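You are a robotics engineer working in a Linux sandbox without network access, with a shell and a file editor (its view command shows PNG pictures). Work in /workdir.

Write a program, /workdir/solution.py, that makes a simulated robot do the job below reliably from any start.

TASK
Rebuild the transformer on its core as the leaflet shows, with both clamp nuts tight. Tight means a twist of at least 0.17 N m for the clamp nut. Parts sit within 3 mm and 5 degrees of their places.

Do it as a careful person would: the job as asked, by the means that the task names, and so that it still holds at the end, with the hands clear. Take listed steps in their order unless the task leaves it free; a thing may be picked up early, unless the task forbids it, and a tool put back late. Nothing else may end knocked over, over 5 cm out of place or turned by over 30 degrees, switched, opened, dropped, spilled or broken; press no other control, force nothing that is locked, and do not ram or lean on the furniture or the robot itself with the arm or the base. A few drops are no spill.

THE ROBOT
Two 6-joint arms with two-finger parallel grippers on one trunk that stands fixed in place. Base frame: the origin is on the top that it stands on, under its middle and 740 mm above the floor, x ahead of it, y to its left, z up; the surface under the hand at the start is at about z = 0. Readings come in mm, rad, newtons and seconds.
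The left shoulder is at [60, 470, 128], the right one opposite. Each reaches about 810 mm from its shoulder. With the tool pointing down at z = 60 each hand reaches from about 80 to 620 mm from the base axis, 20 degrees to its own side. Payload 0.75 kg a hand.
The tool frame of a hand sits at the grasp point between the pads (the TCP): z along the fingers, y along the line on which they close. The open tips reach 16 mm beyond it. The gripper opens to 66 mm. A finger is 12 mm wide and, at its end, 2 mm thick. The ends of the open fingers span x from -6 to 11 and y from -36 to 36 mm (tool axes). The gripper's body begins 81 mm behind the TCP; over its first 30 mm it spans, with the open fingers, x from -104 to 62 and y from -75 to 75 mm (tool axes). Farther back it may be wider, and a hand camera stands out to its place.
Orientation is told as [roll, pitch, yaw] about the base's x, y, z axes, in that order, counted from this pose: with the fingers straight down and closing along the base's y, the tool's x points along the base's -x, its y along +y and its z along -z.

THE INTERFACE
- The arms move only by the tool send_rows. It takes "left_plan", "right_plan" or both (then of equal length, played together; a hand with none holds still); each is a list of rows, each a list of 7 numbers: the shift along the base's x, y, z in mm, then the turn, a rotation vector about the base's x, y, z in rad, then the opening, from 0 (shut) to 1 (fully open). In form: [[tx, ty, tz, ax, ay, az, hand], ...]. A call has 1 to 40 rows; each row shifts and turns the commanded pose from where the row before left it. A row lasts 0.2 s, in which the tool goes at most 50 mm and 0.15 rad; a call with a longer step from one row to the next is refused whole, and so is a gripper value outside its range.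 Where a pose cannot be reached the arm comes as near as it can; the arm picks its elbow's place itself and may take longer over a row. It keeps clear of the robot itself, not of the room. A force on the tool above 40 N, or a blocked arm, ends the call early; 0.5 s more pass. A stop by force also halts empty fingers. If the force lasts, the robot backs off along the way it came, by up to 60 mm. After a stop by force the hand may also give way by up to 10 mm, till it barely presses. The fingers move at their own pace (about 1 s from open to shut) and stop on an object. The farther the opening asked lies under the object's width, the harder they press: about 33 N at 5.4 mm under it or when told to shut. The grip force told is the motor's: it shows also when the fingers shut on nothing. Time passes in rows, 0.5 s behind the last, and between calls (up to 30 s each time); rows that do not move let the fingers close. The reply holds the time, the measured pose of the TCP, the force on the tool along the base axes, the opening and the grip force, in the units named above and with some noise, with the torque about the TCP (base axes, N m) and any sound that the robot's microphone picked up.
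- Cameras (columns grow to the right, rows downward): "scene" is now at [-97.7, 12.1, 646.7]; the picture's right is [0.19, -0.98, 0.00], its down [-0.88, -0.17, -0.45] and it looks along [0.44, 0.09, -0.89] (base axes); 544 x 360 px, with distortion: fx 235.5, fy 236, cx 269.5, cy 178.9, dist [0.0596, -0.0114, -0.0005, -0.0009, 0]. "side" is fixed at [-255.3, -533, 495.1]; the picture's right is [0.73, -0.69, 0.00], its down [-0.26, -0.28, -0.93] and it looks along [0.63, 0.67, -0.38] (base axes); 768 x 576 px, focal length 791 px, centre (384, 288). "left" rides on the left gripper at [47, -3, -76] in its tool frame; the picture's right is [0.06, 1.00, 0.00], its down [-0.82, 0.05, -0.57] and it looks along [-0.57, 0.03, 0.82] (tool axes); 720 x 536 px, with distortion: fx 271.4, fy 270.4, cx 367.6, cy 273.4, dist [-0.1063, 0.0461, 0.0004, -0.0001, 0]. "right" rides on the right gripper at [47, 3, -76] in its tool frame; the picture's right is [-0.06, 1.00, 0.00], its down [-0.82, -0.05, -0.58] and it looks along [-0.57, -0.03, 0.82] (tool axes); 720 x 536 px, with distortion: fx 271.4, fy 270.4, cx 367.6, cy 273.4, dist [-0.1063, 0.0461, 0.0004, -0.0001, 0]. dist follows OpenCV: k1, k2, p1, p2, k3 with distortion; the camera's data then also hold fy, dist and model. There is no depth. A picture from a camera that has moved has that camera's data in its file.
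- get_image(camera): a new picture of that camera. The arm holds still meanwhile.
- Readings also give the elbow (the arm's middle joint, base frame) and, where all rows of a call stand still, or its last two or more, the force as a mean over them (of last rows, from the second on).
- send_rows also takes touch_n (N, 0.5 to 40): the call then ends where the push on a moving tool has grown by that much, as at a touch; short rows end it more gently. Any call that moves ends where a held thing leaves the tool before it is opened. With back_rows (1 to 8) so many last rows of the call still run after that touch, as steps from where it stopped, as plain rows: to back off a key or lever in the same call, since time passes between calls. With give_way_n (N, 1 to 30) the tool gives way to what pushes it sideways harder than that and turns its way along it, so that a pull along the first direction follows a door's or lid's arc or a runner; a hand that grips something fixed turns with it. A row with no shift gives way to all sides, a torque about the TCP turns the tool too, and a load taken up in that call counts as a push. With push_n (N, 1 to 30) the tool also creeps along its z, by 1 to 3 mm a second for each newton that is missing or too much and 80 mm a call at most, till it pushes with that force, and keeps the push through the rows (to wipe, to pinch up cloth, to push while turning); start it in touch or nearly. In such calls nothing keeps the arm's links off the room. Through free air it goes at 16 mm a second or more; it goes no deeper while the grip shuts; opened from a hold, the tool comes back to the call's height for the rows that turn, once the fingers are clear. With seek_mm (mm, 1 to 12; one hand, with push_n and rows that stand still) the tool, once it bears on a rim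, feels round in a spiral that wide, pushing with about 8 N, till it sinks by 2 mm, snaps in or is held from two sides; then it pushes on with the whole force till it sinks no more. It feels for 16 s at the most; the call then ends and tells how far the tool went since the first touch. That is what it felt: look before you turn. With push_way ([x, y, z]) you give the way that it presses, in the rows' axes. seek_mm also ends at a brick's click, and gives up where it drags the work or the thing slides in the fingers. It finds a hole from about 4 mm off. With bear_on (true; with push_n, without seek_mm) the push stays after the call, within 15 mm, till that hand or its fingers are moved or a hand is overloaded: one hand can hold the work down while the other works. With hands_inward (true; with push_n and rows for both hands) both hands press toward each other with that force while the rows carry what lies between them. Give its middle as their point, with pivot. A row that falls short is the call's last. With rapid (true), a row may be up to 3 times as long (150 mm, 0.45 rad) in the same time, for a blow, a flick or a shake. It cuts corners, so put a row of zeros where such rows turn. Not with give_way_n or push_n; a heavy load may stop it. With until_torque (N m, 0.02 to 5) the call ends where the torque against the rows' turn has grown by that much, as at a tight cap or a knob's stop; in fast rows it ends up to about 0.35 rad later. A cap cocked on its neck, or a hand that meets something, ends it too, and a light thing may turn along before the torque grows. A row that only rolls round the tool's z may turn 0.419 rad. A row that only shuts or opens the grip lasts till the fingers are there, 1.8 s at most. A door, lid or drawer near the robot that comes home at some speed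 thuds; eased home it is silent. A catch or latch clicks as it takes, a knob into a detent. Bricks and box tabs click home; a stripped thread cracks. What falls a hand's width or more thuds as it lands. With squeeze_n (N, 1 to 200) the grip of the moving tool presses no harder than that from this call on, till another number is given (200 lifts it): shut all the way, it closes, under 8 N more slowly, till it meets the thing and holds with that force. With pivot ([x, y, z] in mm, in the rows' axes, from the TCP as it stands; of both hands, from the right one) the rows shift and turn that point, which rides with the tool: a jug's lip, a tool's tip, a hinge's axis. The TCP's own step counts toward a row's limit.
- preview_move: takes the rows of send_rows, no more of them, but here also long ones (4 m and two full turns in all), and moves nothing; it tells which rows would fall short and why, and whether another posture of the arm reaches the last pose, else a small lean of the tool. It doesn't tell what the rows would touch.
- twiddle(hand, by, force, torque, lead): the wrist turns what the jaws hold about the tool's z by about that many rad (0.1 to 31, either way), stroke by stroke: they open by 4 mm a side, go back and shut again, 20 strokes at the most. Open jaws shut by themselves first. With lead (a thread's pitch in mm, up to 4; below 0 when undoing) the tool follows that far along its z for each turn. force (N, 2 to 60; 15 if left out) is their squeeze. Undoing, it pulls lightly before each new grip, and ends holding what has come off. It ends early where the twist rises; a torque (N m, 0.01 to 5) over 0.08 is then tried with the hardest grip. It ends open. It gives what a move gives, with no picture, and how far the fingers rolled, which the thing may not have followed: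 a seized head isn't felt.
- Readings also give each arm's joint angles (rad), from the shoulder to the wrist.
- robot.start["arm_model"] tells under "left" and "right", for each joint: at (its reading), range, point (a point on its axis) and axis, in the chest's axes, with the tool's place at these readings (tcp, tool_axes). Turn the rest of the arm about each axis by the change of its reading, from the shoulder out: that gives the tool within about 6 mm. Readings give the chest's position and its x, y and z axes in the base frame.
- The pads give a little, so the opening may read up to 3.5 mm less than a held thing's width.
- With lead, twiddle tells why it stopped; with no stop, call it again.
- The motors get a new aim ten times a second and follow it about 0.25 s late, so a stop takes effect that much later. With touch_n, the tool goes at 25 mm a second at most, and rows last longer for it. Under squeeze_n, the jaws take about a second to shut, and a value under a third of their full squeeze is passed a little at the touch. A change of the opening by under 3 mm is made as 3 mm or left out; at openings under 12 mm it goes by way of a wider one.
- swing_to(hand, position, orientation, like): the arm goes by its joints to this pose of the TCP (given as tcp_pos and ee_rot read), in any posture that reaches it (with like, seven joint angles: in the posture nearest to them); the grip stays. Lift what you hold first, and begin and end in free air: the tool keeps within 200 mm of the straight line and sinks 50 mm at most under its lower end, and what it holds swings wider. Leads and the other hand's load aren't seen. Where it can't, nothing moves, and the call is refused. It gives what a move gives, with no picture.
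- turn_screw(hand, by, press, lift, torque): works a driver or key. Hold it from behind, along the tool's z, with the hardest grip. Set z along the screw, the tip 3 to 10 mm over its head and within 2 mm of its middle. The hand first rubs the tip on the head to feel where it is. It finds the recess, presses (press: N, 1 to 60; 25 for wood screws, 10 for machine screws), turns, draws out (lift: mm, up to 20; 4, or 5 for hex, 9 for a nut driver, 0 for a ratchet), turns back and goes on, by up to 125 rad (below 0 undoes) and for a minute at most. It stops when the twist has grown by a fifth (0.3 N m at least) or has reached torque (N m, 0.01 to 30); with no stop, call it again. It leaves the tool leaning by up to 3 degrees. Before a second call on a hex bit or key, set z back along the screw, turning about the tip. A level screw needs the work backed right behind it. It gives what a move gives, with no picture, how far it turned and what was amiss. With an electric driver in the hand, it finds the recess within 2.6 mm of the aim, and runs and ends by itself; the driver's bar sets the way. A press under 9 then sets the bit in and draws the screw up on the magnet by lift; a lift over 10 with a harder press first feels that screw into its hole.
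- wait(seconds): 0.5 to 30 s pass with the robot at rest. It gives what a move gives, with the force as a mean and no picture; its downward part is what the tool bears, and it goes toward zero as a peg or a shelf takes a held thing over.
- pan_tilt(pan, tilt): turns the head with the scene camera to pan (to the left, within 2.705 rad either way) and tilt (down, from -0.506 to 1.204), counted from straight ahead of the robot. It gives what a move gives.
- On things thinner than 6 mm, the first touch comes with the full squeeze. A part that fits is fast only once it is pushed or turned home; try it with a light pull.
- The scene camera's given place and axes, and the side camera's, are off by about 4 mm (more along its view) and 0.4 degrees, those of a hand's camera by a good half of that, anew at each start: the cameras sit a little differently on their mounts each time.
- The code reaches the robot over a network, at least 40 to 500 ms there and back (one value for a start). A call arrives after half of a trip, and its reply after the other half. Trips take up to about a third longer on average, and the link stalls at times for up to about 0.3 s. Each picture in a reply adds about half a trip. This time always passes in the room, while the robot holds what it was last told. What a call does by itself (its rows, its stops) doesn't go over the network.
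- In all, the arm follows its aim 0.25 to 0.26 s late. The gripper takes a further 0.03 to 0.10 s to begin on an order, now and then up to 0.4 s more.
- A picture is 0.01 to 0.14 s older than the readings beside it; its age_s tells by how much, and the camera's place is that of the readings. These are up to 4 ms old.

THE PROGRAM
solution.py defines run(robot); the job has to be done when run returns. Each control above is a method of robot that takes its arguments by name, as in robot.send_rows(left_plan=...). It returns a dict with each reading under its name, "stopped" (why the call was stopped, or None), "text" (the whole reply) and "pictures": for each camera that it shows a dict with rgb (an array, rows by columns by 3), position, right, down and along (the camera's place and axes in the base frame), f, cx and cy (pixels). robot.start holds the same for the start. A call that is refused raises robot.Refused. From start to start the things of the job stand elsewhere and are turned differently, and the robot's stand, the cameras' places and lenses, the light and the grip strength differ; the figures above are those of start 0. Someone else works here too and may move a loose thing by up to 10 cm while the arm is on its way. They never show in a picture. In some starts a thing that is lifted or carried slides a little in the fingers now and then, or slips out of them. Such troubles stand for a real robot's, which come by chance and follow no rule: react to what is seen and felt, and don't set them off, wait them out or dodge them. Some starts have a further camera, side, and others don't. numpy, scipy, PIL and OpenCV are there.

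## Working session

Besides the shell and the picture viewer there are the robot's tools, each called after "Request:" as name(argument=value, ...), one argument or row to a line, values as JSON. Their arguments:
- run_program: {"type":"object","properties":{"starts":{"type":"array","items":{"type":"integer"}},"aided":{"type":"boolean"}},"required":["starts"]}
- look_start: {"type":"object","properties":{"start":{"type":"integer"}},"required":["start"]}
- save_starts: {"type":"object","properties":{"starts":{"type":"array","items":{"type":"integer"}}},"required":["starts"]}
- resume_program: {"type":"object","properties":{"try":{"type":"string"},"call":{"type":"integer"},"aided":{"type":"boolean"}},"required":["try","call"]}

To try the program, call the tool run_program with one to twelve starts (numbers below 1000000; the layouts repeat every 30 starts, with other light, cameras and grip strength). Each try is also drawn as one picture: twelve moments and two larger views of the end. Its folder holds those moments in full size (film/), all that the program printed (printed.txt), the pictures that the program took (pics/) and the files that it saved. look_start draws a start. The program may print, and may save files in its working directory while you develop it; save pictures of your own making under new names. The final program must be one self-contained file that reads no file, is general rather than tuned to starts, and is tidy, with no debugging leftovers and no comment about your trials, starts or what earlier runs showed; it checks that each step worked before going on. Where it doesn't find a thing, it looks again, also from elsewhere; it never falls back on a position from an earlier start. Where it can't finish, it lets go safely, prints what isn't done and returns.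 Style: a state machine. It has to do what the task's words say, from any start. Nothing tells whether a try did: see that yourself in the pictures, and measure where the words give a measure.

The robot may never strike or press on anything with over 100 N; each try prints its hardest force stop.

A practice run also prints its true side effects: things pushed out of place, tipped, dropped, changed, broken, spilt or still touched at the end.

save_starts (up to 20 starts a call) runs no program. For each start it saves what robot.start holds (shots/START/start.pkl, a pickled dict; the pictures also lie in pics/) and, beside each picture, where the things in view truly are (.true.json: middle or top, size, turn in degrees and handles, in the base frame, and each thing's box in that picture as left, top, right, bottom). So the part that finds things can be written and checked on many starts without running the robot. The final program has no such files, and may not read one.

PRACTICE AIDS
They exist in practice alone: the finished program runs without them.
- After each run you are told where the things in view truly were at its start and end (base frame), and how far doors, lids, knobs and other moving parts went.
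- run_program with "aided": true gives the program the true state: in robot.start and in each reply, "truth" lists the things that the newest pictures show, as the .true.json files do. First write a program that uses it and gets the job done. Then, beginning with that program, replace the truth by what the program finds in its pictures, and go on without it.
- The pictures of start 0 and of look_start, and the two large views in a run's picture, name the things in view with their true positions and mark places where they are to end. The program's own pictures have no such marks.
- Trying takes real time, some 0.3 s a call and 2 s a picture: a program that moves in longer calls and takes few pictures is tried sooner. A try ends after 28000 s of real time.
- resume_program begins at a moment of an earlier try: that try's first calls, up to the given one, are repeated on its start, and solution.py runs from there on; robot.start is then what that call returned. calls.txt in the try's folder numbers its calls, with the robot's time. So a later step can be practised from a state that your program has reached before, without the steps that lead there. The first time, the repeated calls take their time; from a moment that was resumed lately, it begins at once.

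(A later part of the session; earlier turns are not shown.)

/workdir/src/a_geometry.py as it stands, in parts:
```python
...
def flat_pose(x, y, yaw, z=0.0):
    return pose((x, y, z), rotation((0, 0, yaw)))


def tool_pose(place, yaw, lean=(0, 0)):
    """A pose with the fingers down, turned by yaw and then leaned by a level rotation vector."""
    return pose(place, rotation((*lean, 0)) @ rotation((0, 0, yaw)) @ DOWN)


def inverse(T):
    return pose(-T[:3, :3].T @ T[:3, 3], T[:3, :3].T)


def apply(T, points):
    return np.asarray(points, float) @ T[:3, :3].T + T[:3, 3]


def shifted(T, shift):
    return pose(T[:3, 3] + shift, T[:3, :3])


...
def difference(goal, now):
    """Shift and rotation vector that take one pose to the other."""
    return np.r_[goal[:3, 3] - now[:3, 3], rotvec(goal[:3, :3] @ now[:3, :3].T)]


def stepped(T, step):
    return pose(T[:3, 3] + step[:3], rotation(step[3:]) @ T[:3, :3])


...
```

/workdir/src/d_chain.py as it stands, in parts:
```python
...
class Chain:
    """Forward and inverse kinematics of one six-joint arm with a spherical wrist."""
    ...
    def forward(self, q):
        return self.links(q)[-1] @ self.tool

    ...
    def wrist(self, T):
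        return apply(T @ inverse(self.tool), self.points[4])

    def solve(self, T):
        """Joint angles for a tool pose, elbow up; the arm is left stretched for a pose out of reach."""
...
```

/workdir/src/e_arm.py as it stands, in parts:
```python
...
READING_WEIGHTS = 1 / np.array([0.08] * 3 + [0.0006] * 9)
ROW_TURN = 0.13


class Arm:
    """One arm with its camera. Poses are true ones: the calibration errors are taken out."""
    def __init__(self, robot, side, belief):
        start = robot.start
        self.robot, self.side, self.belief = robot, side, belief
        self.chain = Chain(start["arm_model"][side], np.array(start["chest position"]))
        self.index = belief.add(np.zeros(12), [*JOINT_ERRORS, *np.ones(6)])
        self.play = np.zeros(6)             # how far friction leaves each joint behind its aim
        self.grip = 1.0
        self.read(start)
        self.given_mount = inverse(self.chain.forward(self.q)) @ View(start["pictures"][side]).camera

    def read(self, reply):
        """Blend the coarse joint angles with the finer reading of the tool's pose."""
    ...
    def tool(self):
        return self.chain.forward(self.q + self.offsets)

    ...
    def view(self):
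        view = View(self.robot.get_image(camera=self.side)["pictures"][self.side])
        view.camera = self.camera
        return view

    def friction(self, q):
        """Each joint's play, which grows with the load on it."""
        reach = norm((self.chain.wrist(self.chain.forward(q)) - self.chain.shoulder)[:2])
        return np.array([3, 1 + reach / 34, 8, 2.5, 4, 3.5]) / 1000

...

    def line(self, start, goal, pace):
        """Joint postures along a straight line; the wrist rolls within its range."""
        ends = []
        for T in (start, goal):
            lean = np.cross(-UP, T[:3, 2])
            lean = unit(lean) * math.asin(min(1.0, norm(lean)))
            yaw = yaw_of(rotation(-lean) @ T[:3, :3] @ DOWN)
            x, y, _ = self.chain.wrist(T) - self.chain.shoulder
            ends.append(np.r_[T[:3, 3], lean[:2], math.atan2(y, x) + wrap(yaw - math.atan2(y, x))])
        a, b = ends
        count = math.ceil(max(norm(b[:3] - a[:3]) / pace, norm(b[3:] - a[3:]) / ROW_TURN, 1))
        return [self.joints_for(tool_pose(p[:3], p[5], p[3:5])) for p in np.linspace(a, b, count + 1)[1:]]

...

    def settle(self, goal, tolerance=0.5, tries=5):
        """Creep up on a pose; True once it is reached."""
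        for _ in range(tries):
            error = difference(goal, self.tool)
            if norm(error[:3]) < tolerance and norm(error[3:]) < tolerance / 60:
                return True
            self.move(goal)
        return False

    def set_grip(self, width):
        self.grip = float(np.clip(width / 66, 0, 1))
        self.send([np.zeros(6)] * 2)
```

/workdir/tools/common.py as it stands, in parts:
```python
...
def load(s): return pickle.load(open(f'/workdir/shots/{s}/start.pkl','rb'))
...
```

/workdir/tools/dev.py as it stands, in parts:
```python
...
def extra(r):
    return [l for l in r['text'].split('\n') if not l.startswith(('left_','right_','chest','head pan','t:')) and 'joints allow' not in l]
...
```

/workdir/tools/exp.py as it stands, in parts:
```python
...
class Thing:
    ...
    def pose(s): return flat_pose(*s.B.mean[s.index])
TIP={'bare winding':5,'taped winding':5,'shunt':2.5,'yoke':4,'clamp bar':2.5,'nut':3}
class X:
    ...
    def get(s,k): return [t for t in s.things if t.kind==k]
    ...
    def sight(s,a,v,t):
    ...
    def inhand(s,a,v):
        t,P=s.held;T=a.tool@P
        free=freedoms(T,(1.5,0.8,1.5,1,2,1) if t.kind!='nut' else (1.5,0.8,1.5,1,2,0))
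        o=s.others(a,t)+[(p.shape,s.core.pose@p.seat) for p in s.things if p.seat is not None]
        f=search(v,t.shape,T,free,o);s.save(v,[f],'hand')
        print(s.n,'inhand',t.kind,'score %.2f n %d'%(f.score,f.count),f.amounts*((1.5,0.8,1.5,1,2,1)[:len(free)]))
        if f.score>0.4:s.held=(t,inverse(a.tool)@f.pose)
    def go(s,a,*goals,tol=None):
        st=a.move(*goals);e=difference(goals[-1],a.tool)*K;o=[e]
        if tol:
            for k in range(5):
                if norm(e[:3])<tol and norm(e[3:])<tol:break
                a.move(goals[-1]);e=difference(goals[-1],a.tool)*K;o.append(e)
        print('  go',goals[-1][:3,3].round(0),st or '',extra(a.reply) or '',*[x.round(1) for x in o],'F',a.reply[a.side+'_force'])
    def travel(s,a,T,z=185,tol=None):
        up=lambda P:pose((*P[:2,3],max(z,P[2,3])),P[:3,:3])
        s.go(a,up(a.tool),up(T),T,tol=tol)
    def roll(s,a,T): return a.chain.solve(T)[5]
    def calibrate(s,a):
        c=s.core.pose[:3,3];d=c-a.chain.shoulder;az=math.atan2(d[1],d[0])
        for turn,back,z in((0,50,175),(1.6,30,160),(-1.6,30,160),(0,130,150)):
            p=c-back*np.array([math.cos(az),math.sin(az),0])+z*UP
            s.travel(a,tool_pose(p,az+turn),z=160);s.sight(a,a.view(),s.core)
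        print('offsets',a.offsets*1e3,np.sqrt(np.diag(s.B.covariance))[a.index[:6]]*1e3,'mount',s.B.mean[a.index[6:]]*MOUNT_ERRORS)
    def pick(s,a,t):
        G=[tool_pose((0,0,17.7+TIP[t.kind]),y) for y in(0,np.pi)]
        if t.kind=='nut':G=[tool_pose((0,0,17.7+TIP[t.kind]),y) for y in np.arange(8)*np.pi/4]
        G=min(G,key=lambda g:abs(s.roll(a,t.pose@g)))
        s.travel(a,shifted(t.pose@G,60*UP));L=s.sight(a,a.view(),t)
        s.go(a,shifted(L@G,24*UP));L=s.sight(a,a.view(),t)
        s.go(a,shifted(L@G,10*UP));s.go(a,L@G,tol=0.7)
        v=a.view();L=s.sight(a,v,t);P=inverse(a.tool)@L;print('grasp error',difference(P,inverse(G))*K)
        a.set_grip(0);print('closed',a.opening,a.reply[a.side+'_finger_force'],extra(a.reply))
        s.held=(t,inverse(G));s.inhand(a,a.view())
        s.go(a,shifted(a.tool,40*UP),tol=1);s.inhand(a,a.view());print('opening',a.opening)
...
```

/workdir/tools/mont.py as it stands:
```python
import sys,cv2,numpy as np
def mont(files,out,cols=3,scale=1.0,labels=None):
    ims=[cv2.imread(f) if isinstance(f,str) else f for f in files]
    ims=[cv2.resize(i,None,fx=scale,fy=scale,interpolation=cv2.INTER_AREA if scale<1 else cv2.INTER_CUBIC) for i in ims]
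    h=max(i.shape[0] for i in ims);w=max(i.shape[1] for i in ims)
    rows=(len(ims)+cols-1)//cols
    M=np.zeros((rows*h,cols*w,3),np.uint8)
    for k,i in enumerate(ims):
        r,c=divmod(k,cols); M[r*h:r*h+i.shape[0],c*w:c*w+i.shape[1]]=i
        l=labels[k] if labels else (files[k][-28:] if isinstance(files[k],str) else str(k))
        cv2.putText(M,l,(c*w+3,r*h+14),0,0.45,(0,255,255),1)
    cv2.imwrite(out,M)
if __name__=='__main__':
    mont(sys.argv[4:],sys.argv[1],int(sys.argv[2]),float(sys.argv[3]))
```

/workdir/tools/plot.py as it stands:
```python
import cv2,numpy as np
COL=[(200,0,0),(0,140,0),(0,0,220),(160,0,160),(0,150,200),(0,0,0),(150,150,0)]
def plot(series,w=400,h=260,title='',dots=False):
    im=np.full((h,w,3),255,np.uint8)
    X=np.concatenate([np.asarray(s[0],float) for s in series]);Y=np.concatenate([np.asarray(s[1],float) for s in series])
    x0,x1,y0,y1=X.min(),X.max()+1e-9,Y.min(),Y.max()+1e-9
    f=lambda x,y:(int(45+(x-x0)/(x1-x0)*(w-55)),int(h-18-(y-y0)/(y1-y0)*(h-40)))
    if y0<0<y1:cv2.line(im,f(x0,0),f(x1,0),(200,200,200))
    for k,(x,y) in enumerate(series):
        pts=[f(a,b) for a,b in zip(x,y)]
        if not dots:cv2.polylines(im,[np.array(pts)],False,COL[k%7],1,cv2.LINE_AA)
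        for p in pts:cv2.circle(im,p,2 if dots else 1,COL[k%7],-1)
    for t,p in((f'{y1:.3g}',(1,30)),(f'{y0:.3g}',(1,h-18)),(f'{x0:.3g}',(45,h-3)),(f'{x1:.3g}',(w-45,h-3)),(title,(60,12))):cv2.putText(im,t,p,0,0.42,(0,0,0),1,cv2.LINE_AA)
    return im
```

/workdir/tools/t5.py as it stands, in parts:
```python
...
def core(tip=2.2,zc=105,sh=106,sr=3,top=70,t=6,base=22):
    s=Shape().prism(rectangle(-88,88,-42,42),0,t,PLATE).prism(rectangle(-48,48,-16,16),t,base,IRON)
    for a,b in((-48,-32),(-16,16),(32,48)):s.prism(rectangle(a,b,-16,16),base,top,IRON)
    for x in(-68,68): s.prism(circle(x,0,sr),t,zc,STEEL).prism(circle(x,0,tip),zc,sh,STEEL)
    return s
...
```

```bash
cd /workdir && cat > tools/t17.py <<'E'
from lib import *
from plot import plot
O=pickle.load(open('runs/011_start1/sag.pkl','rb'));st=load(1);ims=[]
for j in range(6):
    S={};rows=[]
    for h,Q,q0,q in O:
        C=Chain(st['arm_model'][h],[0,0,128]);R=norm((C.wrist(C.forward(q))-C.shoulder)[:2])
        d=Q[-1][j]-Q[-2][j] if len(Q)>1 else 0
        if abs(q[j]-q0[j])<0.012 or abs(d)<0.004:continue
        S.setdefault((h,d>0),[]).append((R,(Q[-1][j]-q[j])*1e3));rows.append((R,np.sign(d),(Q[-1][j]-q[j])*1e3))
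    r=np.array(rows);x=(r[:,0]-400)/100;A=np.c_[np.ones(len(r)),x,r[:,1],r[:,1]*x];c=np.linalg.lstsq(A,r[:,2],rcond=None)[0]
    print(j,c.round(1),(r[:,2]-A@c).std().round(1))
    ims.append(plot([np.array(S[k]).T for k in sorted(S)],330,220,'j%d'%j,True))
mont(ims,'view/m1.png',3,1,['']*6)
E
python3 tools/t17.py
```

```text
0 [ 2.1 -0.7  2.1 -0.5] 2.7
1 [-12.3  -3.9  11.3   2.7] 4.1
2 [-13.8  -2.7   7.4  -0.1] 6.1
3 [0.2 0.1 2.5 0.2] 2.1
4 [ 3.2  2.1  3.7 -0.1] 4.5
5 [ 2.8 -0.3  2.6  0.1] 4.2
```

View /workdir/view/m1.png

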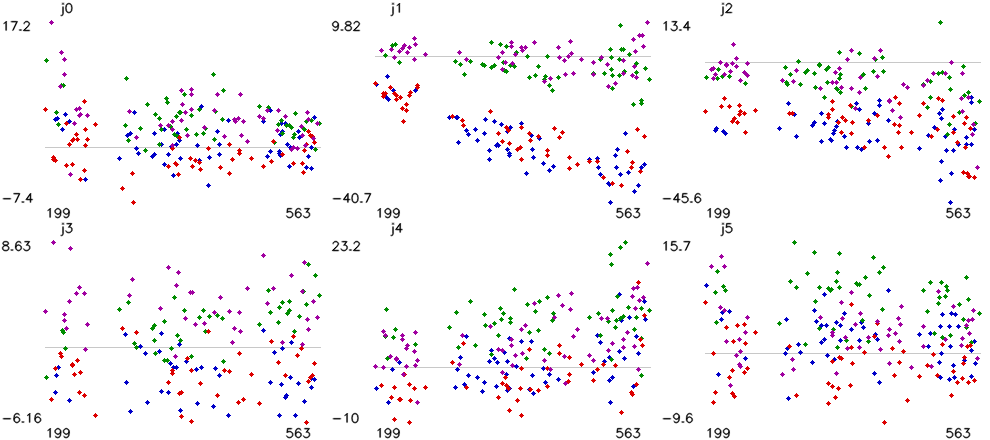

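```bash
cd /workdir && python3 - <<'E'
p='src/e_arm.py';s=open(p).read()
s=s.replace('''        self.play = np.zeros(6)             # how far friction leaves each joint behind its aim
        self.grip = 1.0
        self.read(start)
''','''        self.way = np.zeros(6)              # the way each joint last turned, against its friction
        self.grip = 1.0
        self.read(start)
        self.aim = pose(self.chain.forward(self.q + self.lag(self.q))[:3, 3], DOWN)
''')
i=s.index('    def friction(self, q):');j=s.index('    def line(self')
s=s[:i]+'''    def lag(self, q):
        """How far each joint's aim has to lead it, against gravity and friction."""
        reach = norm((self.chain.wrist(self.chain.forward(q)) - self.chain.shoulder)[:2])
        sag = np.array([0, 3.3 - reach / 26, -3 - reach / 37, 0, 0, 0])
        friction = np.array([1.5, reach / 40, 6, 1.5, 2.5, 1.5])
        return (sag + self.way * friction) / 1000

    def send(self, rows, **options):
        for k in range(0, len(rows), 40):
            plan = [[*map(float, row), self.grip] for row in rows[k:k + 40]]
            self.read(self.robot.send_rows(**{f"{self.side}_plan": plan}, **options))
            if self.reply["stopped"]:
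                self.aim = self.chain.forward(self.q)
                break
        return self.reply["stopped"]

    def follow(self, path, **options):
        """Go through joint postures, taking up each joint's play where it turns back."""
        trim = np.clip(self.chain.solve(self.aim) - self.q - self.lag(self.q), -TRIM_LIMIT, TRIM_LIMIT)
        rows = []
        for last, q in zip([self.q, *path], path):
            self.way = np.where(abs(q - last) > 0.001, np.sign(q - last), self.way)
            aim = self.chain.forward(q + self.lag(q) + trim)
            step = difference(aim, self.aim)
            count = math.ceil(max(norm(step[:3]) / 49, norm(step[3:]) / 0.149, 1))
            rows += [step / count] * count
            self.aim = aim
        return self.send(rows + [np.zeros(6)], **options)

'''+s[j:]
i=s.index('    def settle(self');j=s.index('    def set_grip')
s=s[:i]+'''    def nudge(self, goal, point, tolerance, tries=14):
        """Bring a point in the tool's frame over its goal and down to it, one joint for each direction."""
        for attempt in range(tries):
            here = apply(self.tool, point)
            twists = self.chain.twists(self.q + self.offsets)[FINE_JOINTS]
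            J = (twists[:, :3] + np.cross(twists[:, 3:], here)).T
            turns = np.linalg.solve(J, apply(goal, point) - here)
            across, down, outward = turns * norm(J, axis=0)
            slack = tolerance * (1 + attempt / tries)
            wanted = np.array([abs(across) > slack, down > 0.8, abs(outward) > slack])
            if not wanted.any():
                return True
            q = self.q.copy()
            q[FINE_JOINTS] += 0.8 * turns * wanted
            if self.follow([q]):
                break
        return False

    def dip(self, depth):
        """Lower the tool by the shoulder alone, which leaves it in line; gives how far it sank."""
        before = self.tool[2, 3]
        step = np.eye(6)[1] * depth / norm((self.tool[:3, 3] - self.chain.shoulder)[:2])
        self.follow([self.q + step * share for share in (0.5, 1)])
        return before - self.tool[2, 3]

'''+s[j:]
s=s.replace("ROW_TURN = 0.13\n","ROW_TURN = 0.13\nTRIM_LIMIT = np.array([20, 50, 60, 25, 45, 40]) / 1000\nFINE_JOINTS = [0, 1, 4]                     # waist, shoulder and wrist pitch\n")
open(p,'w').write(s)

p='tools/exp.py';s=open(p).read()
i=s.index('    def pick(s');s=s[:i]+'''    def nudge(s,a,goal,pt,tol):
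        n=s.r.n;ok=a.nudge(goal,pt,tol);print('  nudge',ok,s.r.n-n,'calls',apply(goal,pt)-apply(a.tool,pt),(difference(goal,a.tool)*K)[3:])
    def pick(s,a,t):
        G=[tool_pose((0,0,17.7+TIP[t.kind]),y) for y in(0,np.pi)]
        if t.kind=='nut':G=[tool_pose((0,0,17.7+TIP[t.kind]),y) for y in np.arange(8)*np.pi/4]
        G=min(G,key=lambda g:abs(s.roll(a,t.pose@g)))
        s.travel(a,shifted(t.pose@G,60*UP));L=s.sight(a,a.view(),t)
        s.go(a,shifted(L@G,24*UP));L=s.sight(a,a.view(),t)
        s.go(a,shifted(L@G,14*UP));s.go(a,shifted(L@G,4*UP));s.nudge(a,L@G,(0,0,12),0.6)
        a.set_grip(0);print('closed',a.opening,a.reply[a.side+'_finger_force'],extra(a.reply))
        s.held=(t,inverse(G))
        s.go(a,shifted(a.tool,40*UP));s.inhand(a,a.view());print('opening',a.opening)
    def hover(s,a,seat,entry,roll=0):
        t=s.held[0]
        seat=min((seat@flat_pose(0,0,y) for y in((0,np.pi) if t.kind!='nut' else np.arange(32)*np.pi/16)),key=lambda S:abs(s.roll(a,s.core.pose@S@inverse(s.held[1]))-roll))
        at=lambda L,z:L@pose((*seat[:2,3],z),seat[:3,:3])@inverse(s.held[1])
        s.travel(a,at(s.core.pose,entry+28),z=160)
        for gap in(14,6,None):
            v=a.view();L=s.sight(a,v,s.core);s.inhand(a,v)
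            print('   part vs seat',difference(inverse(L)@a.tool@s.held[1],seat)*K)
            if gap:s.go(a,at(L,entry+gap))
            if gap!=14:s.nudge(a,at(L,entry+2.2),s.held[1][:3,3],0.35)
        return seat,L,at
    def place(s,a,seat,entry):
        t=s.held[0];seat,L,at=s.hover(a,seat,entry);z=lambda:(inverse(L)@a.tool@s.held[1])[2,3]
        for k in range(3):
            if z()<max(entry-2,seat[2,3]+0.5):break
            print('  dip',a.dip(3),difference(at(L,entry),a.tool)*K)
        for k in range(9):
            if z()<seat[2,3]+0.5:break
            s.go(a,at(L,max(z()-10,seat[2,3])))
        v=a.view();L=s.sight(a,v,s.core);s.inhand(a,v);print('   part vs seat',difference(inverse(L)@a.tool@s.held[1],seat)*K)
        a.set_grip(min(66,a.opening+12));s.held=None;t.seat=seat
        s.go(a,pose((*a.tool[:2,3],150),a.tool[:3,:3]));a.set_grip(66)
    def turn(s,a,by,n,**kw):
        step=np.r_[0,0,0,a.aim[:3,2]*by/n];a.aim=stepped(a.aim,step*n);q=a.q[5];st=a.send([step]*n+[np.zeros(6)]*2,**kw)
        print('  turn %.2f q5 %.3f lag %.0f'%(a.q[5]-q,a.q[5],(a.chain.solve(a.aim)[5]-a.q[5])*1e3),a.tool[:3,3],'F',a.reply[a.side+'_force'],'T',a.reply[a.side+'_wrist_torque'],st or '');return st
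    def truth(s,a):
        r=s.r.get_image(camera='scene');print('   truth',[(t['centre'],t['yaw']) for t in r['truth'] if t['name'][-3:] in('nut','ore') and t['centre'][2]>20])
'''
open(p,'w').write(s)
E
cat > solution.py <<'E'
import sys; sys.path.insert(0,'/workdir/tools')
from exp import *
def run(robot):
    x=X(robot);a=x.arms['left'];x.go(x.arms['right'],tool_pose((280,-450,230),0))
    x.calibrate(a)
    x.pick(a,x.get('bare winding')[0]);x.place(a,flat_pose(0,0,0,22.7),70.7)
    x.pick(a,x.get('yoke')[0]);x.place(a,flat_pose(0,0,0,70.7),70.7)
    x.pick(a,x.get('clamp bar')[0]);x.place(a,flat_pose(0,0,0,86.7),106)
    n=min(x.get('nut'),key=lambda t:norm(t.pose[:3,3]-a.chain.shoulder))
    x.pick(a,n);seat,L,at=x.hover(a,flat_pose(68,0,0,96.7),106,2.4)
    z=lambda:(inverse(L)@a.tool@x.held[1])[2,3]
    for k in range(4):print('dip',a.dip(2.5),z(),a.reply['left_force'])
    stud=apply(L,(68,0,0));zt=a.tool[2,3]
    for k in range(10):
        st=x.turn(a,4.8,12,until_torque=0.15)
        r=x.r.get_image(camera='left');print('   truth',[(t['centre'],t['yaw']) for t in r['truth'] if t['name'][-3:] in('nut','ore') and t['centre'][2]>20],x.r.n)
        if st:break
        a.set_grip(36);x.turn(a,-4.8,12);zt-=0.76
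        G=pose((*stud[:2],zt),a.tool[:3,:3]);x.nudge(a,G,(0,0,12),0.6);a.set_grip(0);print('  closed',a.opening)
    for k in range(10):
        x.turn(a,0.05,2)
        r=x.r.get_image(camera='left');print('   truth',[(t['centre'],t['yaw']) for t in r['truth'] if t['name'][-3:] in('nut','ore') and t['centre'][2]>20],x.r.n)
E
```

```text
(no output)
```

Request:
run_program(
  starts=[10],
  aided=true,
)

```text
start 10: the program ran to its end; ended at 232 s after 166 calls; force stops 0; side effects: tf nut0 is still touched; picture: runs/012_start10/film.png
truly, at the start (base frame, mm): transformer core middle [294.0, 84.0, 53.0], turned 37.0 degrees; bare winding middle [223.0, 236.0, 10.0], turned -5.0 degrees; taped winding middle [295.0, -91.0, 10.0], turned 11.0 degrees; iron yoke middle [45.0, 186.0, 8.0], turned -180.0 degrees; clamp bar middle [111.0, -29.0, 5.0], turned -105.0 degrees; small iron shunt middle [330.0, -166.0, 5.0], turned -40.0 degrees; small iron shunt middle [362.0, -235.0, 5.0], turned -124.0 degrees; clamp nut middle [99.0, 104.0, 7.0], turned 61.0 degrees; clamp nut middle [217.0, -130.0, 7.0], turned -150.0 degrees; leaflet middle [564.0, 74.0, 133.0], turned -87.0 degrees
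truly, at the end (base frame, mm): transformer core middle [295.0, 84.0, 54.0], turned 38.0 degrees; bare winding middle [294.0, 84.0, 33.0], turned -142.0 degrees; taped winding middle [295.0, -91.0, 10.0], turned 11.0 degrees; iron yoke middle [295.0, 83.0, 80.0], turned -142.0 degrees; clamp bar middle [295.0, 83.0, 93.0], turned -142.0 degrees; small iron shunt middle [330.0, -166.0, 5.0], turned -40.0 degrees; small iron shunt middle [362.0, -235.0, 5.0], turned -124.0 degrees; clamp nut middle [349.0, 125.0, 109.0], turned 17.0 degrees; clamp nut middle [217.0, -130.0, 7.0], turned -150.0 degrees; leaflet middle [564.0, 74.0, 133.0], turned -87.0 degrees
.0, 125.0, 109.0], -58.0)] 131
  turn 4.79 q5 2.286 lag 11 [346.5  124.83 113.87] F [-2.1, 1.5, -0.9] T [-0.14, -0.04, 0.01] 
  nudge True 1 calls [ 0.05 -0.97  8.98] [-0.09 -0.31 -0.2 ]
  closed 21.6
  turn -4.80 q5 -2.502 lag -1 [341.96 126.69 112.93] F [-1.7, 0.9, 4.1] T [0.1, 0.17, 0.05] 
   truth [([293.0, 85.0, 53.0], 38.0), ([347.0, 128.0, 108.0], 29.0)] 137
  turn 4.79 q5 2.282 lag 15 [342.28 123.51 113.09] F [2.7, -2.4, 2.4] T [0.03, 0.11, -0.02] 
  nudge True 4 calls [-0.15 -0.74  8.82] [ 0.19  0.22 -0.82]
  closed 27.1
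  turn -0.82 q5 1.470 lag -0 [335.5  120.77 114.46] F [-1.3, 0.3, 0.5] T [0.18, 0.08, -0.1] stopped in row 4 (left hand): the torque grew by the amount asked; the commanded pose is now the measured one
   truth [([293.0, 85.0, 53.0], 39.0), ([347.0, 128.0, 108.0], 26.0)] 146
  turn -0.03 q5 1.441 lag -21 [331.69 118.54 114.39] F [-2.9, -0.5, 3.6] T [-0.07, -0.2, 0.17] 
   truth [([294.0, 85.0, 53.0], 39.0), ([347.0, 128.0, 108.0], 40.0)] 148
  turn -0.05 q5 1.388 lag -18 [331.23 119.17 114.3 ] F [-6.1, 5.4, 1.5] T [-0.15, -0.26, 0.18] 
   truth [([294.0, 85.0, 53.0], 39.0), ([347.0, 128.0, 108.0], 37.0)] 150
  turn -0.05 q5 1.342 lag -22 [331.   119.75 114.11] F [-6.0, 4.8, 1.1] T [-0.15, -0.23, 0.12] 
   truth [([294.0, 85.0, 53.0], 38.0), ([347.0, 128.0, 108.0], 34.0)] 152
  turn -0.05 q5 1.295 lag -25 [330.81 120.17 114.18] F [-6.4, 4.5, 4.7] T [0.13, -0.09, 0.14] 
   truth [([294.0, 85.0, 53.0], 38.0), ([347.0, 127.0, 108.0], 32.0)] 154
  turn -0.05 q5 1.246 lag -26 [330.77 120.41 114.67] F [-4.8, 3.9, 8.0] T [0.3, 0.07, 0.2] 
   truth [([294.0, 85.0, 53.0], 38.0), ([347.0, 127.0, 109.0], 29.0)] 156
  turn -0.06 q5 1.190 lag -20 [330.62 120.98 114.76] F [-7.6, 5.9, 4.2] T [0.18, -0.11, 0.18] 
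   truth [([294.0, 85.0, 53.0], 38.0), ([348.0, 127.0, 109.0], 26.0)] 158
  turn -0.05 q5 1.142 lag -22 [330.83 121.18 114.95] F [-5.4, 3.1, 8.8] T [0.29, 0.12, 0.21] 
   truth [([294.0, 85.0, 54.0], 38.0), ([348.0, 126.0, 109.0], 24.0)] 160
  turn -0.05 q5 1.087 lag -17 [330.79 121.66 115.09] F [-9.8, 8.9, 4.7] T [0.26, -0.12, 0.16] 
   truth [([294.0, 85.0, 54.0], 38.0), ([348.0, 126.0, 109.0], 21.0)] 162
  turn -0.04 q5 1.042 lag -22 [330.93 122.   115.14] F [-7.7, 8.1, 5.3] T [0.21, 0.06, 0.22] 
   truth [([295.0, 84.0, 54.0], 38.0), ([349.0, 126.0, 109.0], 18.0)] 164
  turn -0.06 q5 0.985 lag -15 [331.41 122.07 115.61] F [-8.1, 8.2, 5.5] T [0.13, -0.11, 0.15] 
   truth [([295.0, 84.0, 54.0], 38.0), ([349.0, 125.0, 109.0], 17.0)] 166
```

```bash
cd /workdir && grep -v -e sight -e inhand runs/012_start10/printed.txt | cut -c1-200 | sed -n '9,98p'
```

```text
  go [223. 234.  83.]   [ 0.5  0.1  0.5 -0.1  0.2  0. ] F [1.0, -1.8, 2.7]
  go [224. 236.  46.]   [-0.9  1.2 -1.2  0.2  0.2  0. ] F [0.0, -0.5, 4.2]
  go [225. 236.  36.]   [ 0.4  0.   0.7 -0.1  0.1 -0. ] F [1.0, -1.1, 3.5]
  go [225. 236.  26.]   [-0.2  0.6 -0.4 -0.   0.   0. ] F [0.5, -0.4, 4.1]
  nudge True 1 calls [ 0.71 -0.74  1.44] [-0.58 -0.71  0.11]
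closed 57.5 27.2 []
  go [225. 237.  61.]   [ 1.2 -1.8  0.3 -0.4 -0.1 -0.1] F [0.2, -0.2, -8.9]
opening 57.5
  go [295.  84. 121.]   [-1.1  0.2 -2.7  0.2 -0.1 -0.1] F [1.3, -1.1, 1.4]
   part vs seat [ 0.64 -0.9  78.92 -0.03  0.35  0.03]
  go [295.  84. 106.]   [ 1.2  0.7  1.   0.1 -0.1  0.1] F [0.6, -0.7, 0.6]
   part vs seat [-1.58  0.01 61.09 -0.19  0.35 -0.01]
  go [294.  84.  98.]   [ 0.5 -0.5  0.3 -0.1 -0.   0.1] F [0.1, 0.0, 1.0]
  nudge True 4 calls [ 0.07 -0.72  1.68] [-0.55 -0.14  0.08]
   part vs seat [ 0.27  0.75 48.44  0.54 -0.09 -0.18]
  nudge True 2 calls [-0.21 -0.07  2.08] [-0.29 -0.14  0.19]
  dip 0.32097785034036974 [-0.79  0.89  0.2  -0.09 -0.    0.2 ]
  dip 1.7480058717000873 [-0.85  0.87  1.95 -0.16 -0.05  0.2 ]
  dip 5.733111824319309 [-0.14 -0.29  7.68 -1.   -0.55  0.18]
  go [295.  84.  75.]   [-0.8  0.3 -0.4 -0.1  0.   0.1] F [1.5, -1.3, 1.6]
  go [295.  84.  65.]   [-0.8  0.3 -1.6  0.1  0.1  0.1] F [1.2, 0.5, 1.9]
  go [295.  84.  57.]   [-0.6  0.   0.1  0.2 -0.   0.1] F [1.8, -0.5, 0.9]
  go [295.  84.  47.]   [-0.7 -0.4  0.1  0.   0.3 -0.2] F [1.5, -0.2, 1.8]
  go [295.  84.  44.]   [-0.3 -0.6 -0.2 -0.2  0.1 -0.2] F [-0.1, 3.3, 3.8]
   part vs seat [ 0.61  0.35  0.03  0.25 -0.93  0.41]
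  go [295.  85. 150.]   [ 4.1  0.5 -1.5  0.  -0.2  0.2] F [0.6, -1.4, -5.4]
  go [ 41. 184.  82.]   [ 0.5  1.4  0.  -0.1 -0.1  0. ] F [-0.2, -0.4, 3.8]
  go [ 46. 187.  45.]   [ 0.7  0.6  0.4  0.2 -0.2  0.1] F [-0.1, -1.0, 4.3]
  go [ 46. 186.  35.]   [ 0.1  0.3  0.6 -0.2  0.2 -0.3] F [-0.3, -1.9, 2.8]
  go [ 46. 186.  25.]   [ 1.1 -1.5 -0.6  0.  -0.1  0.4] F [-0.8, -0.8, 4.0]
  nudge True 1 calls [ 0.12 -0.57 -0.  ] [-0.01 -0.09  0.08]
closed 31.7 27.9 []
  go [ 46. 187.  61.]   [-0.1 -2.7  3.8 -0.7 -0.1  0.1] F [-0.8, -1.3, -10.4]
opening 31.7
  go [293.  82. 121.]   [-2.7 -0.2 -4.8  0.4  0.2 -0.4] F [0.1, -1.4, 0.1]
   part vs seat [ 1.85 -1.87 32.87 -0.37 -0.21  0.45]
  go [293.  83. 107.]   [ 0.3 -0.5 -0.9 -0.2  0.1 -0. ] F [0.5, -1.4, -0.6]
   part vs seat [ 0.08  0.83 15.01  0.14 -0.21  0.01]
  go [293.  83.  99.]   [ 0.3  0.7 -0.5 -0.3  0.1  0.1] F [-0.1, -0.5, -0.1]
  nudge True 6 calls [-0.4   0.07  1.74] [-0.06 -0.16 -0.2 ]
   part vs seat [ 0.18 -0.17  0.35  0.16  0.21  0.13]
  nudge True 1 calls [-0.17 -0.06  1.85] [-0.01 -0.27 -0.22]
   part vs seat [ 0.26 -0.07  0.28  0.17  0.34  0.21]
  go [293.  83. 150.]   [ 1.4 -1.4 -2.   0.1  0.1  0.3] F [0.6, -0.6, -3.8]
  go [104. -30.  80.]   [ 2.4  3.5 -2.5  0.7 -0.   0.1] F [-0.2, -0.6, 3.5]
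  go [108. -28.  43.]   [-0.6 -1.1 -0.2 -0.2 -0.1  0. ] F [1.5, -2.1, 3.3]
  go [108. -27.  33.]   [-0.6 -0.2  0.9 -0.2 -0.1  0.1] F [0.5, -0.9, 3.7]
  go [108. -27.  23.]   [ 1.1 -0.  -0.8  0.1  0.3  0.1] F [0.7, -0.3, 3.0]
  nudge True 1 calls [-0.05  0.11 -0.68] [ 0.04  0.28 -0.13]
closed 23.3 28.4 []
  go [108. -26.  59.]   [-0.  -1.6  2.8 -0.4 -0.   0. ] F [-0.3, -0.3, -5.3]
opening 23.3
  go [291.  83. 156.]   [-1.6 -0.2  0.   0.  -0.1 -0.4] F [2.8, -4.3, 2.0]
   part vs seat [ 2.34 -1.05 48.02 -0.04 -0.53  0.5 ]
  go [290.  83. 141.]   [ 1.   1.2 -2.   0.1  0.3  0.1] F [1.9, -0.8, 1.2]
   part vs seat [-2.36 -0.28 35.14 -0.23 -0.45 -0.05]
  go [291.  83. 133.]   [ 0.5 -0.9 -1.   0.3 -0.1  0.1] F [1.6, -1.8, 2.5]
  nudge True 3 calls [-0.12  0.29  2.1 ] [-0.14 -0.39  0.16]
   part vs seat [-0.22 -0.22 19.6   0.38 -0.03 -0.18]
  nudge True 0 calls [0.04 0.31 1.9 ] [-0.32 -0.21  0.18]
  dip 1.345760201167252 [ 0.19 -1.12  1.04 -0.72 -0.51  0.18]
  dip 5.1825050378273545 [-0.62 -0.86  6.22 -1.24 -0.65  0.13]
  go [291.  83. 111.]   [-0.1  0.8 -1.3  0.   0.1  0.1] F [5.4, -8.5, -0.2]
  go [291.  83. 108.]   [-0.3  0.7 -1.9  0.3  0.1  0.1] F [-0.5, 1.5, 1.7]
  go [291.  83. 108.]   [-0.6  0.4 -0.5  0.2  0.1 -0. ] F [0.6, -1.5, 1.7]
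  go [291.  83. 108.]   [ 0.  -0.8  0.9 -0.   0.   0. ] F [0.9, -1.4, 1.5]
   part vs seat [ 0.16  0.58 -0.69  0.02  0.58 -0.03]
  go [290.  85. 150.]   [ 1.5 -0.9  0.2 -0.1  0.   0.1] F [1.7, -3.2, -3.8]
  go [103. 102.  81.]   [ 2.4  2.6 -0.1  0.5  0.   0.3] F [-0.5, -0.7, 2.8]
  go [ 96. 105.  45.]   [-1.5  0.2 -0.6  0.1  0.  -0.2] F [0.2, -0.1, 2.6]
  go [ 97. 106.  35.]   [-0.3 -0.5  0.2  0.1  0.   0.2] F [0.2, -2.1, 2.8]
  go [ 97. 106.  25.]   [-0.5  1.   0.   0.1 -0.   0.2] F [-0.4, -1.3, 3.5]
  nudge True 2 calls [-0.47  0.12 -0.37] [-0.27 -0.03 -0.33]
closed 22.9 28.0 []
  go [ 97. 107.  59.]   [ 1.7  1.4 -0.  -0.1  0.   0.3] F [0.1, -1.3, -5.8]
opening 22.9
  go [344. 124. 153.]   [-0.1 -1.5 -2.2  0.   0.4 -0.1] F [-0.9, 0.9, 1.1]
   part vs seat [ 0.96  1.1  39.81 -0.32 -0.73  0.14]
  go [345. 124. 138.]   [-1.3 -0.5 -0.9 -0.1  0.  -0.2] F [0.5, -0.9, 1.4]
   part vs seat [ 1.45 -0.23 24.22  0.24 -0.09  0.14]
  go [345. 124. 130.]   [ 0.  -0.3  0.4  0.1 -0.3  0.2] F [1.1, -2.1, 3.9]
  nudge True 4 calls [ 0.36 -0.22  0.22] [ 0.24 -0.22  0.21]
   part vs seat [-0.33  0.35 11.31 -0.06  0.23 -0.2 ]
  nudge True 5 calls [0.22 0.47 1.01] [ 0.21 -0.04  0.23]
dip 1.8227883036260266 105.36315256244168 [-3.0, 2.5, -0.1]
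dip -0.026272603486688695 105.3894026935576 [-3.3, 3.3, 6.1]
dip 0.13528177462433177 105.25403656986003 [-5.8, 7.5, 6.7]
dip 0.03496380473239924 105.21906664526054 [-4.7, 5.1, 11.9]
  turn -4.80 q5 -2.505 lag 2 [345.92 123.9  121.65] F [-4.7, 5.3, 8.4] T [-0.01, -0.07, 0.04] 
   truth [([294.0, 84.0, 53.0], 37.0), ([348.0, 125.0, 109.0], -58.0)] 131
```

```bash
cd /workdir && python3 - <<'E'
p='src/e_arm.py';s=open(p).read()
s=s.replace("down > 0.8, abs(outward)","abs(down) > 1.2, abs(outward)")
s=s.replace("q[FINE_JOINTS] += 0.8 * turns * wanted","q[FINE_JOINTS] += turns * wanted * (0.8, 0.6, 0.8)")
s=s.replace("over its goal and down to it, one","to its goal, with one")
open(p,'w').write(s)
p='tools/exp.py';s=open(p).read()
s=s.replace("entry+2.2","entry+3.5").replace("for gap in(14,6,None)","for gap in(15,7,None)")
s+='''    def checkpoint(s,name):
        r=s.r;s.r=None
        for a in s.arms.values():a.robot=None
        import lib
        for c in(Belief,Arm,Chain,Shape):c.__module__='lib'
        pickle.dump(s,open(name+'.pkl','wb'));print('checkpoint',name,r.n);s.attach(r)
    def attach(s,r):
        s.r=r
        for a in s.arms.values():a.robot=r
def resume(path,robot):
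    x=pickle.load(open('/workdir/runs/'+path+'.pkl','rb'));x.attach(Log(robot));return x
'''
open(p,'w').write(s)
E
cat > tools/nutexp.py <<'E'
from exp import *
def nuts(x,a,seat,L):
    z=lambda:(inverse(L)@a.tool@x.held[1])[2,3]
    def tr():
        r=x.r.get_image(camera=a.side);print('   truth',[(t['centre'],t['yaw']) for t in r['truth'] if t['name'][-3:] in('nut','ore') and t['centre'][2]>20],x.r.n)
    for k in range(4):
        d=a.dip(2.5);print('dip',d,z(),a.reply[a.side+'_force'])
        if z()<106 and d<0.7:break
    stud=apply(L,(68,0,0));zt=stud[2]+97+17.7+6
    for k in range(12):
        st=x.turn(a,4.8,12,until_torque=0.15);tr()
        if st:break
        a.dip(-0.6);a.set_grip(36);print('  opened',a.tool[:3,3]);x.turn(a,-4.8,12);zt=stud[2]+max(103-0.76*k,97)+17.7+4
        G=pose((*stud[:2],zt),a.tool[:3,:3]);x.nudge(a,G,(0,0,12),0.5);a.set_grip(0);print('  closed',a.opening,a.tool[:3,3],x.r.n)
    x.checkpoint('tight')
    for k in range(10):x.turn(a,0.03,2);tr()
E
cat > solution.py <<'E'
import sys; sys.path.insert(0,'/workdir/tools')
from nutexp import *
def run(robot):
    x=X(robot);a=x.arms['left'];x.go(x.arms['right'],tool_pose((280,-450,230),0))
    x.calibrate(a);x.checkpoint('cal')
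    x.pick(a,x.get('bare winding')[0]);x.place(a,flat_pose(0,0,0,22.7),70.7)
    x.pick(a,x.get('yoke')[0]);x.place(a,flat_pose(0,0,0,70.7),70.7)
    x.pick(a,x.get('clamp bar')[0]);x.place(a,flat_pose(0,0,0,86.7),106)
    n=min(x.get('nut'),key=lambda t:norm(t.pose[:3,3]-a.chain.shoulder))
    x.pick(a,n);seat,L,at=x.hover(a,flat_pose(68,0,0,96.7),106,2.4);x.keep=(seat,L);x.checkpoint('nut')
    nuts(x,a,seat,L)
E
```

```text
(no output)
```

Request:
run_program(
  starts=[10],
  aided=true,
)

```text
start 10: the program ran to its end; ended at 389 s after 284 calls; force stops 1, the hardest at 41 N; side effects: none; picture: runs/013_start10/film.png
truly, at the start (base frame, mm): transformer core middle [294.0, 84.0, 53.0], turned 37.0 degrees; bare winding middle [223.0, 236.0, 10.0], turned -5.0 degrees; taped winding middle [295.0, -91.0, 10.0], turned 11.0 degrees; iron yoke middle [45.0, 186.0, 8.0], turned -180.0 degrees; clamp bar middle [111.0, -29.0, 5.0], turned -105.0 degrees; small iron shunt middle [330.0, -166.0, 5.0], turned -40.0 degrees; small iron shunt middle [362.0, -235.0, 5.0], turned -124.0 degrees; clamp nut middle [99.0, 104.0, 7.0], turned 61.0 degrees; clamp nut middle [217.0, -130.0, 7.0], turned -150.0 degrees; leaflet middle [564.0, 74.0, 133.0], turned -87.0 degrees
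truly, at the end (base frame, mm): transformer core middle [301.0, 94.0, 53.0], turned 39.0 degrees; bare winding middle [300.0, 94.0, 33.0], turned -142.0 degrees; taped winding middle [295.0, -91.0, 10.0], turned 11.0 degrees; iron yoke middle [-13.0, 129.0, 8.0], turned -180.0 degrees; clamp bar middle [300.0, 94.0, 76.0], turned -141.0 degrees; small iron shunt middle [330.0, -166.0, 5.0], turned -40.0 degrees; small iron shunt middle [362.0, -235.0, 5.0], turned -124.0 degrees; clamp nut middle [354.0, 137.0, 104.0], turned 46.0 degrees; clamp nut middle [217.0, -130.0, 7.0], turned -150.0 degrees; leaflet middle [564.0, 74.0, 133.0], turned -87.0 degrees
9, -0.02] 
  nudge True 3 calls [ 0.19 -0.    1.08] [-1.13 -0.8   0.11]
  closed 20.6 [348.91 124.27 118.5 ] 250
  turn -4.81 q5 -2.506 lag 3 [359.91 135.44 118.4 ] F [3.9, 2.7, -2.1] T [-0.08, -0.01, 0.03] 
   truth [([298.0, 94.0, 53.0], 40.0), ([351.0, 137.0, 105.0], -27.0)] 252
  opened [354.2  130.33 118.89]
  turn 4.81 q5 2.301 lag -4 [349.85 127.26 126.65] F [-4.2, 4.8, -2.4] T [-0.06, -0.12, 0.02] 
  nudge True 6 calls [-0.5   0.21 -0.31] [-0.87 -1.21  0.49]
  closed 18.9 [350.76 126.1  118.6 ] 262
  turn -1.08 q5 1.213 lag -0 [343.56 120.75 119.58] F [-0.2, 0.7, 0.4] T [-0.07, -0.08, -0.03] stopped in row 3 (left hand): the held thing left the tool; the commanded pose is now the measured one
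   truth [([301.0, 94.0, 53.0], 39.0), ([354.0, 137.0, 104.0], 46.0)] 264
checkpoint tight 264
  turn -0.02 q5 1.192 lag -9 [343.55 120.77 119.57] F [-1.0, 1.1, -0.5] T [-0.04, -0.11, 0.0] 
   truth [([301.0, 94.0, 53.0], 39.0), ([354.0, 137.0, 104.0], 46.0)] 266
  turn -0.03 q5 1.164 lag -11 [343.65 120.66 119.68] F [-1.9, 2.6, -0.2] T [-0.1, -0.14, -0.02] 
   truth [([301.0, 94.0, 53.0], 39.0), ([354.0, 137.0, 104.0], 46.0)] 268
  turn -0.03 q5 1.131 lag -8 [343.29 121.03 119.81] F [-4.8, 4.6, -2.9] T [-0.11, -0.17, 0.02] 
   truth [([301.0, 94.0, 53.0], 39.0), ([354.0, 137.0, 104.0], 46.0)] 270
  turn -0.03 q5 1.103 lag -10 [343.25 121.08 120.01] F [-3.0, 3.5, -1.5] T [-0.08, -0.16, -0.01] 
   truth [([301.0, 94.0, 53.0], 39.0), ([354.0, 137.0, 104.0], 46.0)] 272
  turn -0.03 q5 1.068 lag -5 [343.19 120.51 119.92] F [-2.7, 2.5, -1.5] T [-0.1, -0.14, 0.0] 
   truth [([301.0, 94.0, 53.0], 39.0), ([354.0, 137.0, 104.0], 46.0)] 274
  turn -0.03 q5 1.040 lag -7 [343.16 120.53 119.98] F [-2.3, 2.7, -1.2] T [-0.13, -0.19, 0.0] 
   truth [([301.0, 94.0, 53.0], 39.0), ([354.0, 137.0, 104.0], 46.0)] 276
  turn -0.03 q5 1.011 lag -8 [343.35 120.61 120.21] F [-2.9, 3.2, -1.0] T [-0.11, -0.18, 0.0] 
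   truth [([301.0, 94.0, 53.0], 39.0), ([354.0, 137.0, 104.0], 46.0)] 278
  turn -0.04 q5 0.976 lag -3 [343.45 120.59 120.23] F [-1.5, 1.8, -0.2] T [0.04, -0.05, 0.02] 
   truth [([301.0, 94.0, 53.0], 39.0), ([354.0, 137.0, 104.0], 46.0)] 280
  turn -0.03 q5 0.948 lag -5 [343.44 120.72 120.32] F [-2.1, 3.4, -1.2] T [-0.08, -0.18, 0.01] 
   truth [([301.0, 94.0, 53.0], 39.0), ([354.0, 137.0, 104.0], 46.0)] 282
  turn -0.03 q5 0.921 lag -8 [343.42 120.59 120.34] F [0.0, 0.3, -0.3] T [0.08, 0.01, -0.02] 
   truth [([301.0, 94.0, 53.0], 39.0), ([354.0, 137.0, 104.0], 46.0)] 284
```

```bash
cd /workdir && grep -e nudge -e dip -e checkp runs/013_start10/printed.txt | cut -c1-120 | head -24; sed -n '/checkpoint nut/,$p' runs/013_start10/printed.txt | cut -c1-150 | head -50
```

```text
checkpoint cal 9
  nudge True 1 calls [-0.44  0.59 -0.73] [-0.15 -0.08 -0.15]
  nudge True 2 calls [ 0.09 -0.08 -1.03] [-0.87 -0.28  0.25]
  nudge True 12 calls [ 0.71 -0.    0.58] [-0.3 -0.2 -0.2]
  nudge True 2 calls [-0.16 -0.39  0.7 ] [-0.15 -0.27 -0.25]
  dip 0.1278707222919877 [-0.36 -0.14 -2.67 -0.1  -0.24 -0.25]
  dip 0.9595680914862896 [-0.93  0.35 -1.71  0.05 -0.13 -0.28]
  dip 3.437564552966876 [-0.45  0.12  1.73 -0.25 -0.4  -0.26]
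  nudge False 3 calls [ 0.12  3.84 -8.41] [1.21 0.05 0.8 ]
  nudge True 5 calls [ 0.58 -0.22  0.98] [-0.94 -0.74 -0.09]
  nudge True 3 calls [-0.   -0.6   0.88] [-0.48 -0.16  0.06]
  nudge True 5 calls [0.22 0.33 0.11] [-1.4  -0.62  0.11]
  dip 0.89208261327542 [ 0.03  1.   -2.6  -1.46 -0.69  0.05]
  dip 4.417396460457439 [ 0.73 -0.01  1.82 -2.15 -1.09  0.05]
  nudge True 3 calls [0.42 0.07 0.46] [-0.11  0.03 -0.1 ]
  nudge True 4 calls [-0.19 -0.03  0.02] [-1.1  -0.8   0.26]
  nudge True 9 calls [ 0.6  -0.14  0.22] [-0.47 -0.25 -0.17]
  nudge True 4 calls [-0.45 -0.05  0.93] [-0.22 -0.15 -0.44]
  dip 0.7141540171285214 [-0.56 -0.57 -1.86 -0.47 -0.1  -0.41]
  dip 1.846872130579726 [-0.31 -0.64 -0.01 -0.7  -0.26 -0.4 ]
  dip 2.3239194131711542 [-0.13 -0.51  2.31 -0.87 -0.49 -0.43]
  nudge True 2 calls [ 0.4  -0.29 -0.95] [-0.37  0.   -0.22]
  nudge True 4 calls [-0.21 -0.25 -0.37] [-1.07 -0.8   0.12]
  nudge True 4 calls [-0.26  0.29  0.97] [ 0.14 -0.07 -0.2 ]
checkpoint nut 159
dip 0.42345851145830693 108.01538275727943 [-2.6, 3.2, 0.1]
dip 0.4020210059126157 107.61351525667695 [-3.9, 2.4, 3.6]
dip 2.23322112581954 105.37935955797542 [0.6, 0.4, 7.1]
dip -0.06317378281030983 105.44125275040783 [-5.1, 5.5, 8.1]
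  turn -4.80 q5 -2.501 lag 0 [346.95 125.36 124.39] F [-4.9, 4.8, 6.3] T [-0.06, -0.25, 0.0] 
   truth [([294.0, 84.0, 53.0], 37.0), ([348.0, 125.0, 109.0], -59.0)] 165
  opened [346.92 125.31 124.51]
  turn 4.80 q5 2.300 lag -2 [344.81 126.95 118.57] F [-5.5, 6.9, -1.6] T [0.01, -0.11, -0.05] 
  nudge True 3 calls [ 0.26  0.17 -0.38] [ 0.94  0.69 -0.2 ]
  closed 23.1 [346.18 125.05 125.58] 172
  turn -4.79 q5 -2.497 lag -5 [345.78 127.02 125.36] F [-1.3, 3.0, -5.1] T [-0.11, -0.19, 0.03] 
   truth [([293.0, 85.0, 53.0], 38.0), ([347.0, 127.0, 108.0], 28.0)] 174
  opened [345.33 126.72 126.02]
  turn 4.80 q5 2.299 lag -0 [343.8  124.78 133.11] F [-0.5, 0.3, 0.1] T [0.12, 0.01, -0.04] 
  nudge True 4 calls [-0.09 -0.08  0.56] [-0.65 -0.71 -0.4 ]
  closed 23.1 [345.34 124.47 123.88] 182
  turn -4.80 q5 -2.497 lag -4 [348.56 127.14 123.51] F [2.5, -2.0, -2.2] T [0.04, 0.02, 0.06] 
   truth [([294.0, 85.0, 53.0], 38.0), ([348.0, 127.0, 108.0], 116.0)] 184
  opened [346.02 124.53 125.98]
  turn 4.80 q5 2.297 lag 1 [345.44 123.67 133.83] F [-0.3, 0.0, 0.9] T [0.19, 0.04, -0.03] 
  nudge True 12 calls [0.31 0.14 0.91] [-1.2  -1.09 -0.45]
  closed 23.1 [346.15 124.74 122.99] 200
  turn -4.81 q5 -2.503 lag 1 [349.36 127.73 122.88] F [6.4, -4.4, 0.5] T [0.21, 0.07, 0.05] 
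   truth [([295.0, 86.0, 53.0], 38.0), ([349.0, 128.0, 107.0], -157.0)] 202
  opened [349.36 127.73 122.88]
  turn 4.79 q5 2.292 lag 5 [345.63 125.31 131.38] F [-2.1, 2.7, -0.4] T [0.16, 0.1, -0.02] 
  nudge True 4 calls [ 0.31 -0.26 -0.02] [-0.88 -0.7  -0.39]
  closed 22.9 [346.82 125.27 123.1 ] 210
  turn -4.80 q5 -2.504 lag 1 [350.03 129.75 122.54] F [2.8, -1.2, -2.5] T [0.07, -0.26, 0.01] 
   truth [([295.0, 87.0, 53.0], 39.0), ([349.0, 130.0, 106.0], -70.0)] 212
  opened [350.08 130.43 122.5 ]
  turn 4.80 q5 2.297 lag 0 [344.78 125.64 132.07] F [-1.8, 1.7, 0.4] T [0.14, 0.1, -0.02] 
  nudge True 5 calls [ 0.43 -0.14 -0.4 ] [-0.6  -1.02 -0.64]
  closed 0.0 [341.13 116.98 124.98] 221
  turn -4.80 q5 -2.503 lag 0 [340.91 118.7  126.28] F [1.1, -3.1, -2.0] T [-0.12, -0.11, 0.01] 
   truth [([295.0, 88.0, 53.0], 39.0), ([348.0, 131.0, 106.0], -52.0)] 223
  opened [329.79 105.28 129.5 ]
  turn 4.81 q5 2.298 lag -1 [345.23 124.19 131.14] F [-5.6, 5.9, -1.6] T [0.03, 0.06, -0.02] 
  nudge True 4 calls [ 0.17 -0.31  1.01] [-1.14 -1.   -0.31]
  closed 19.5 [344.69 121.93 120.48] 231
  turn -4.80 q5 -2.499 lag -3 [356.01 132.82 119.33] F [6.2, -0.6, 0.7] T [-0.12, 0.09, 0.0] 
   truth [([295.0, 91.0, 53.0], 40.0), ([347.0, 135.0, 105.0], -28.0)] 233
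  opened [356.01 132.83 119.33]
  turn 4.80 q5 2.295 lag 2 [345.67 126.65 125.66] F [-2.9, 3.7, -2.3] T [-0.07, -0.14, -0.01] 
  nudge True 4 calls [-0.5  -0.22  0.86] [-0.45 -0.6  -0.3 ]
  closed 19.5 [346.   123.51 119.86] 241
  turn -4.80 q5 -2.501 lag -2 [357.13 134.82 119.29] F [6.7, -1.5, -1.6] T [-0.13, 0.04, 0.05] 
   truth [([296.0, 93.0, 53.0], 40.0), ([348.0, 137.0, 105.0], 140.0)] 243
  opened [351.14 129.54 121.99]
```

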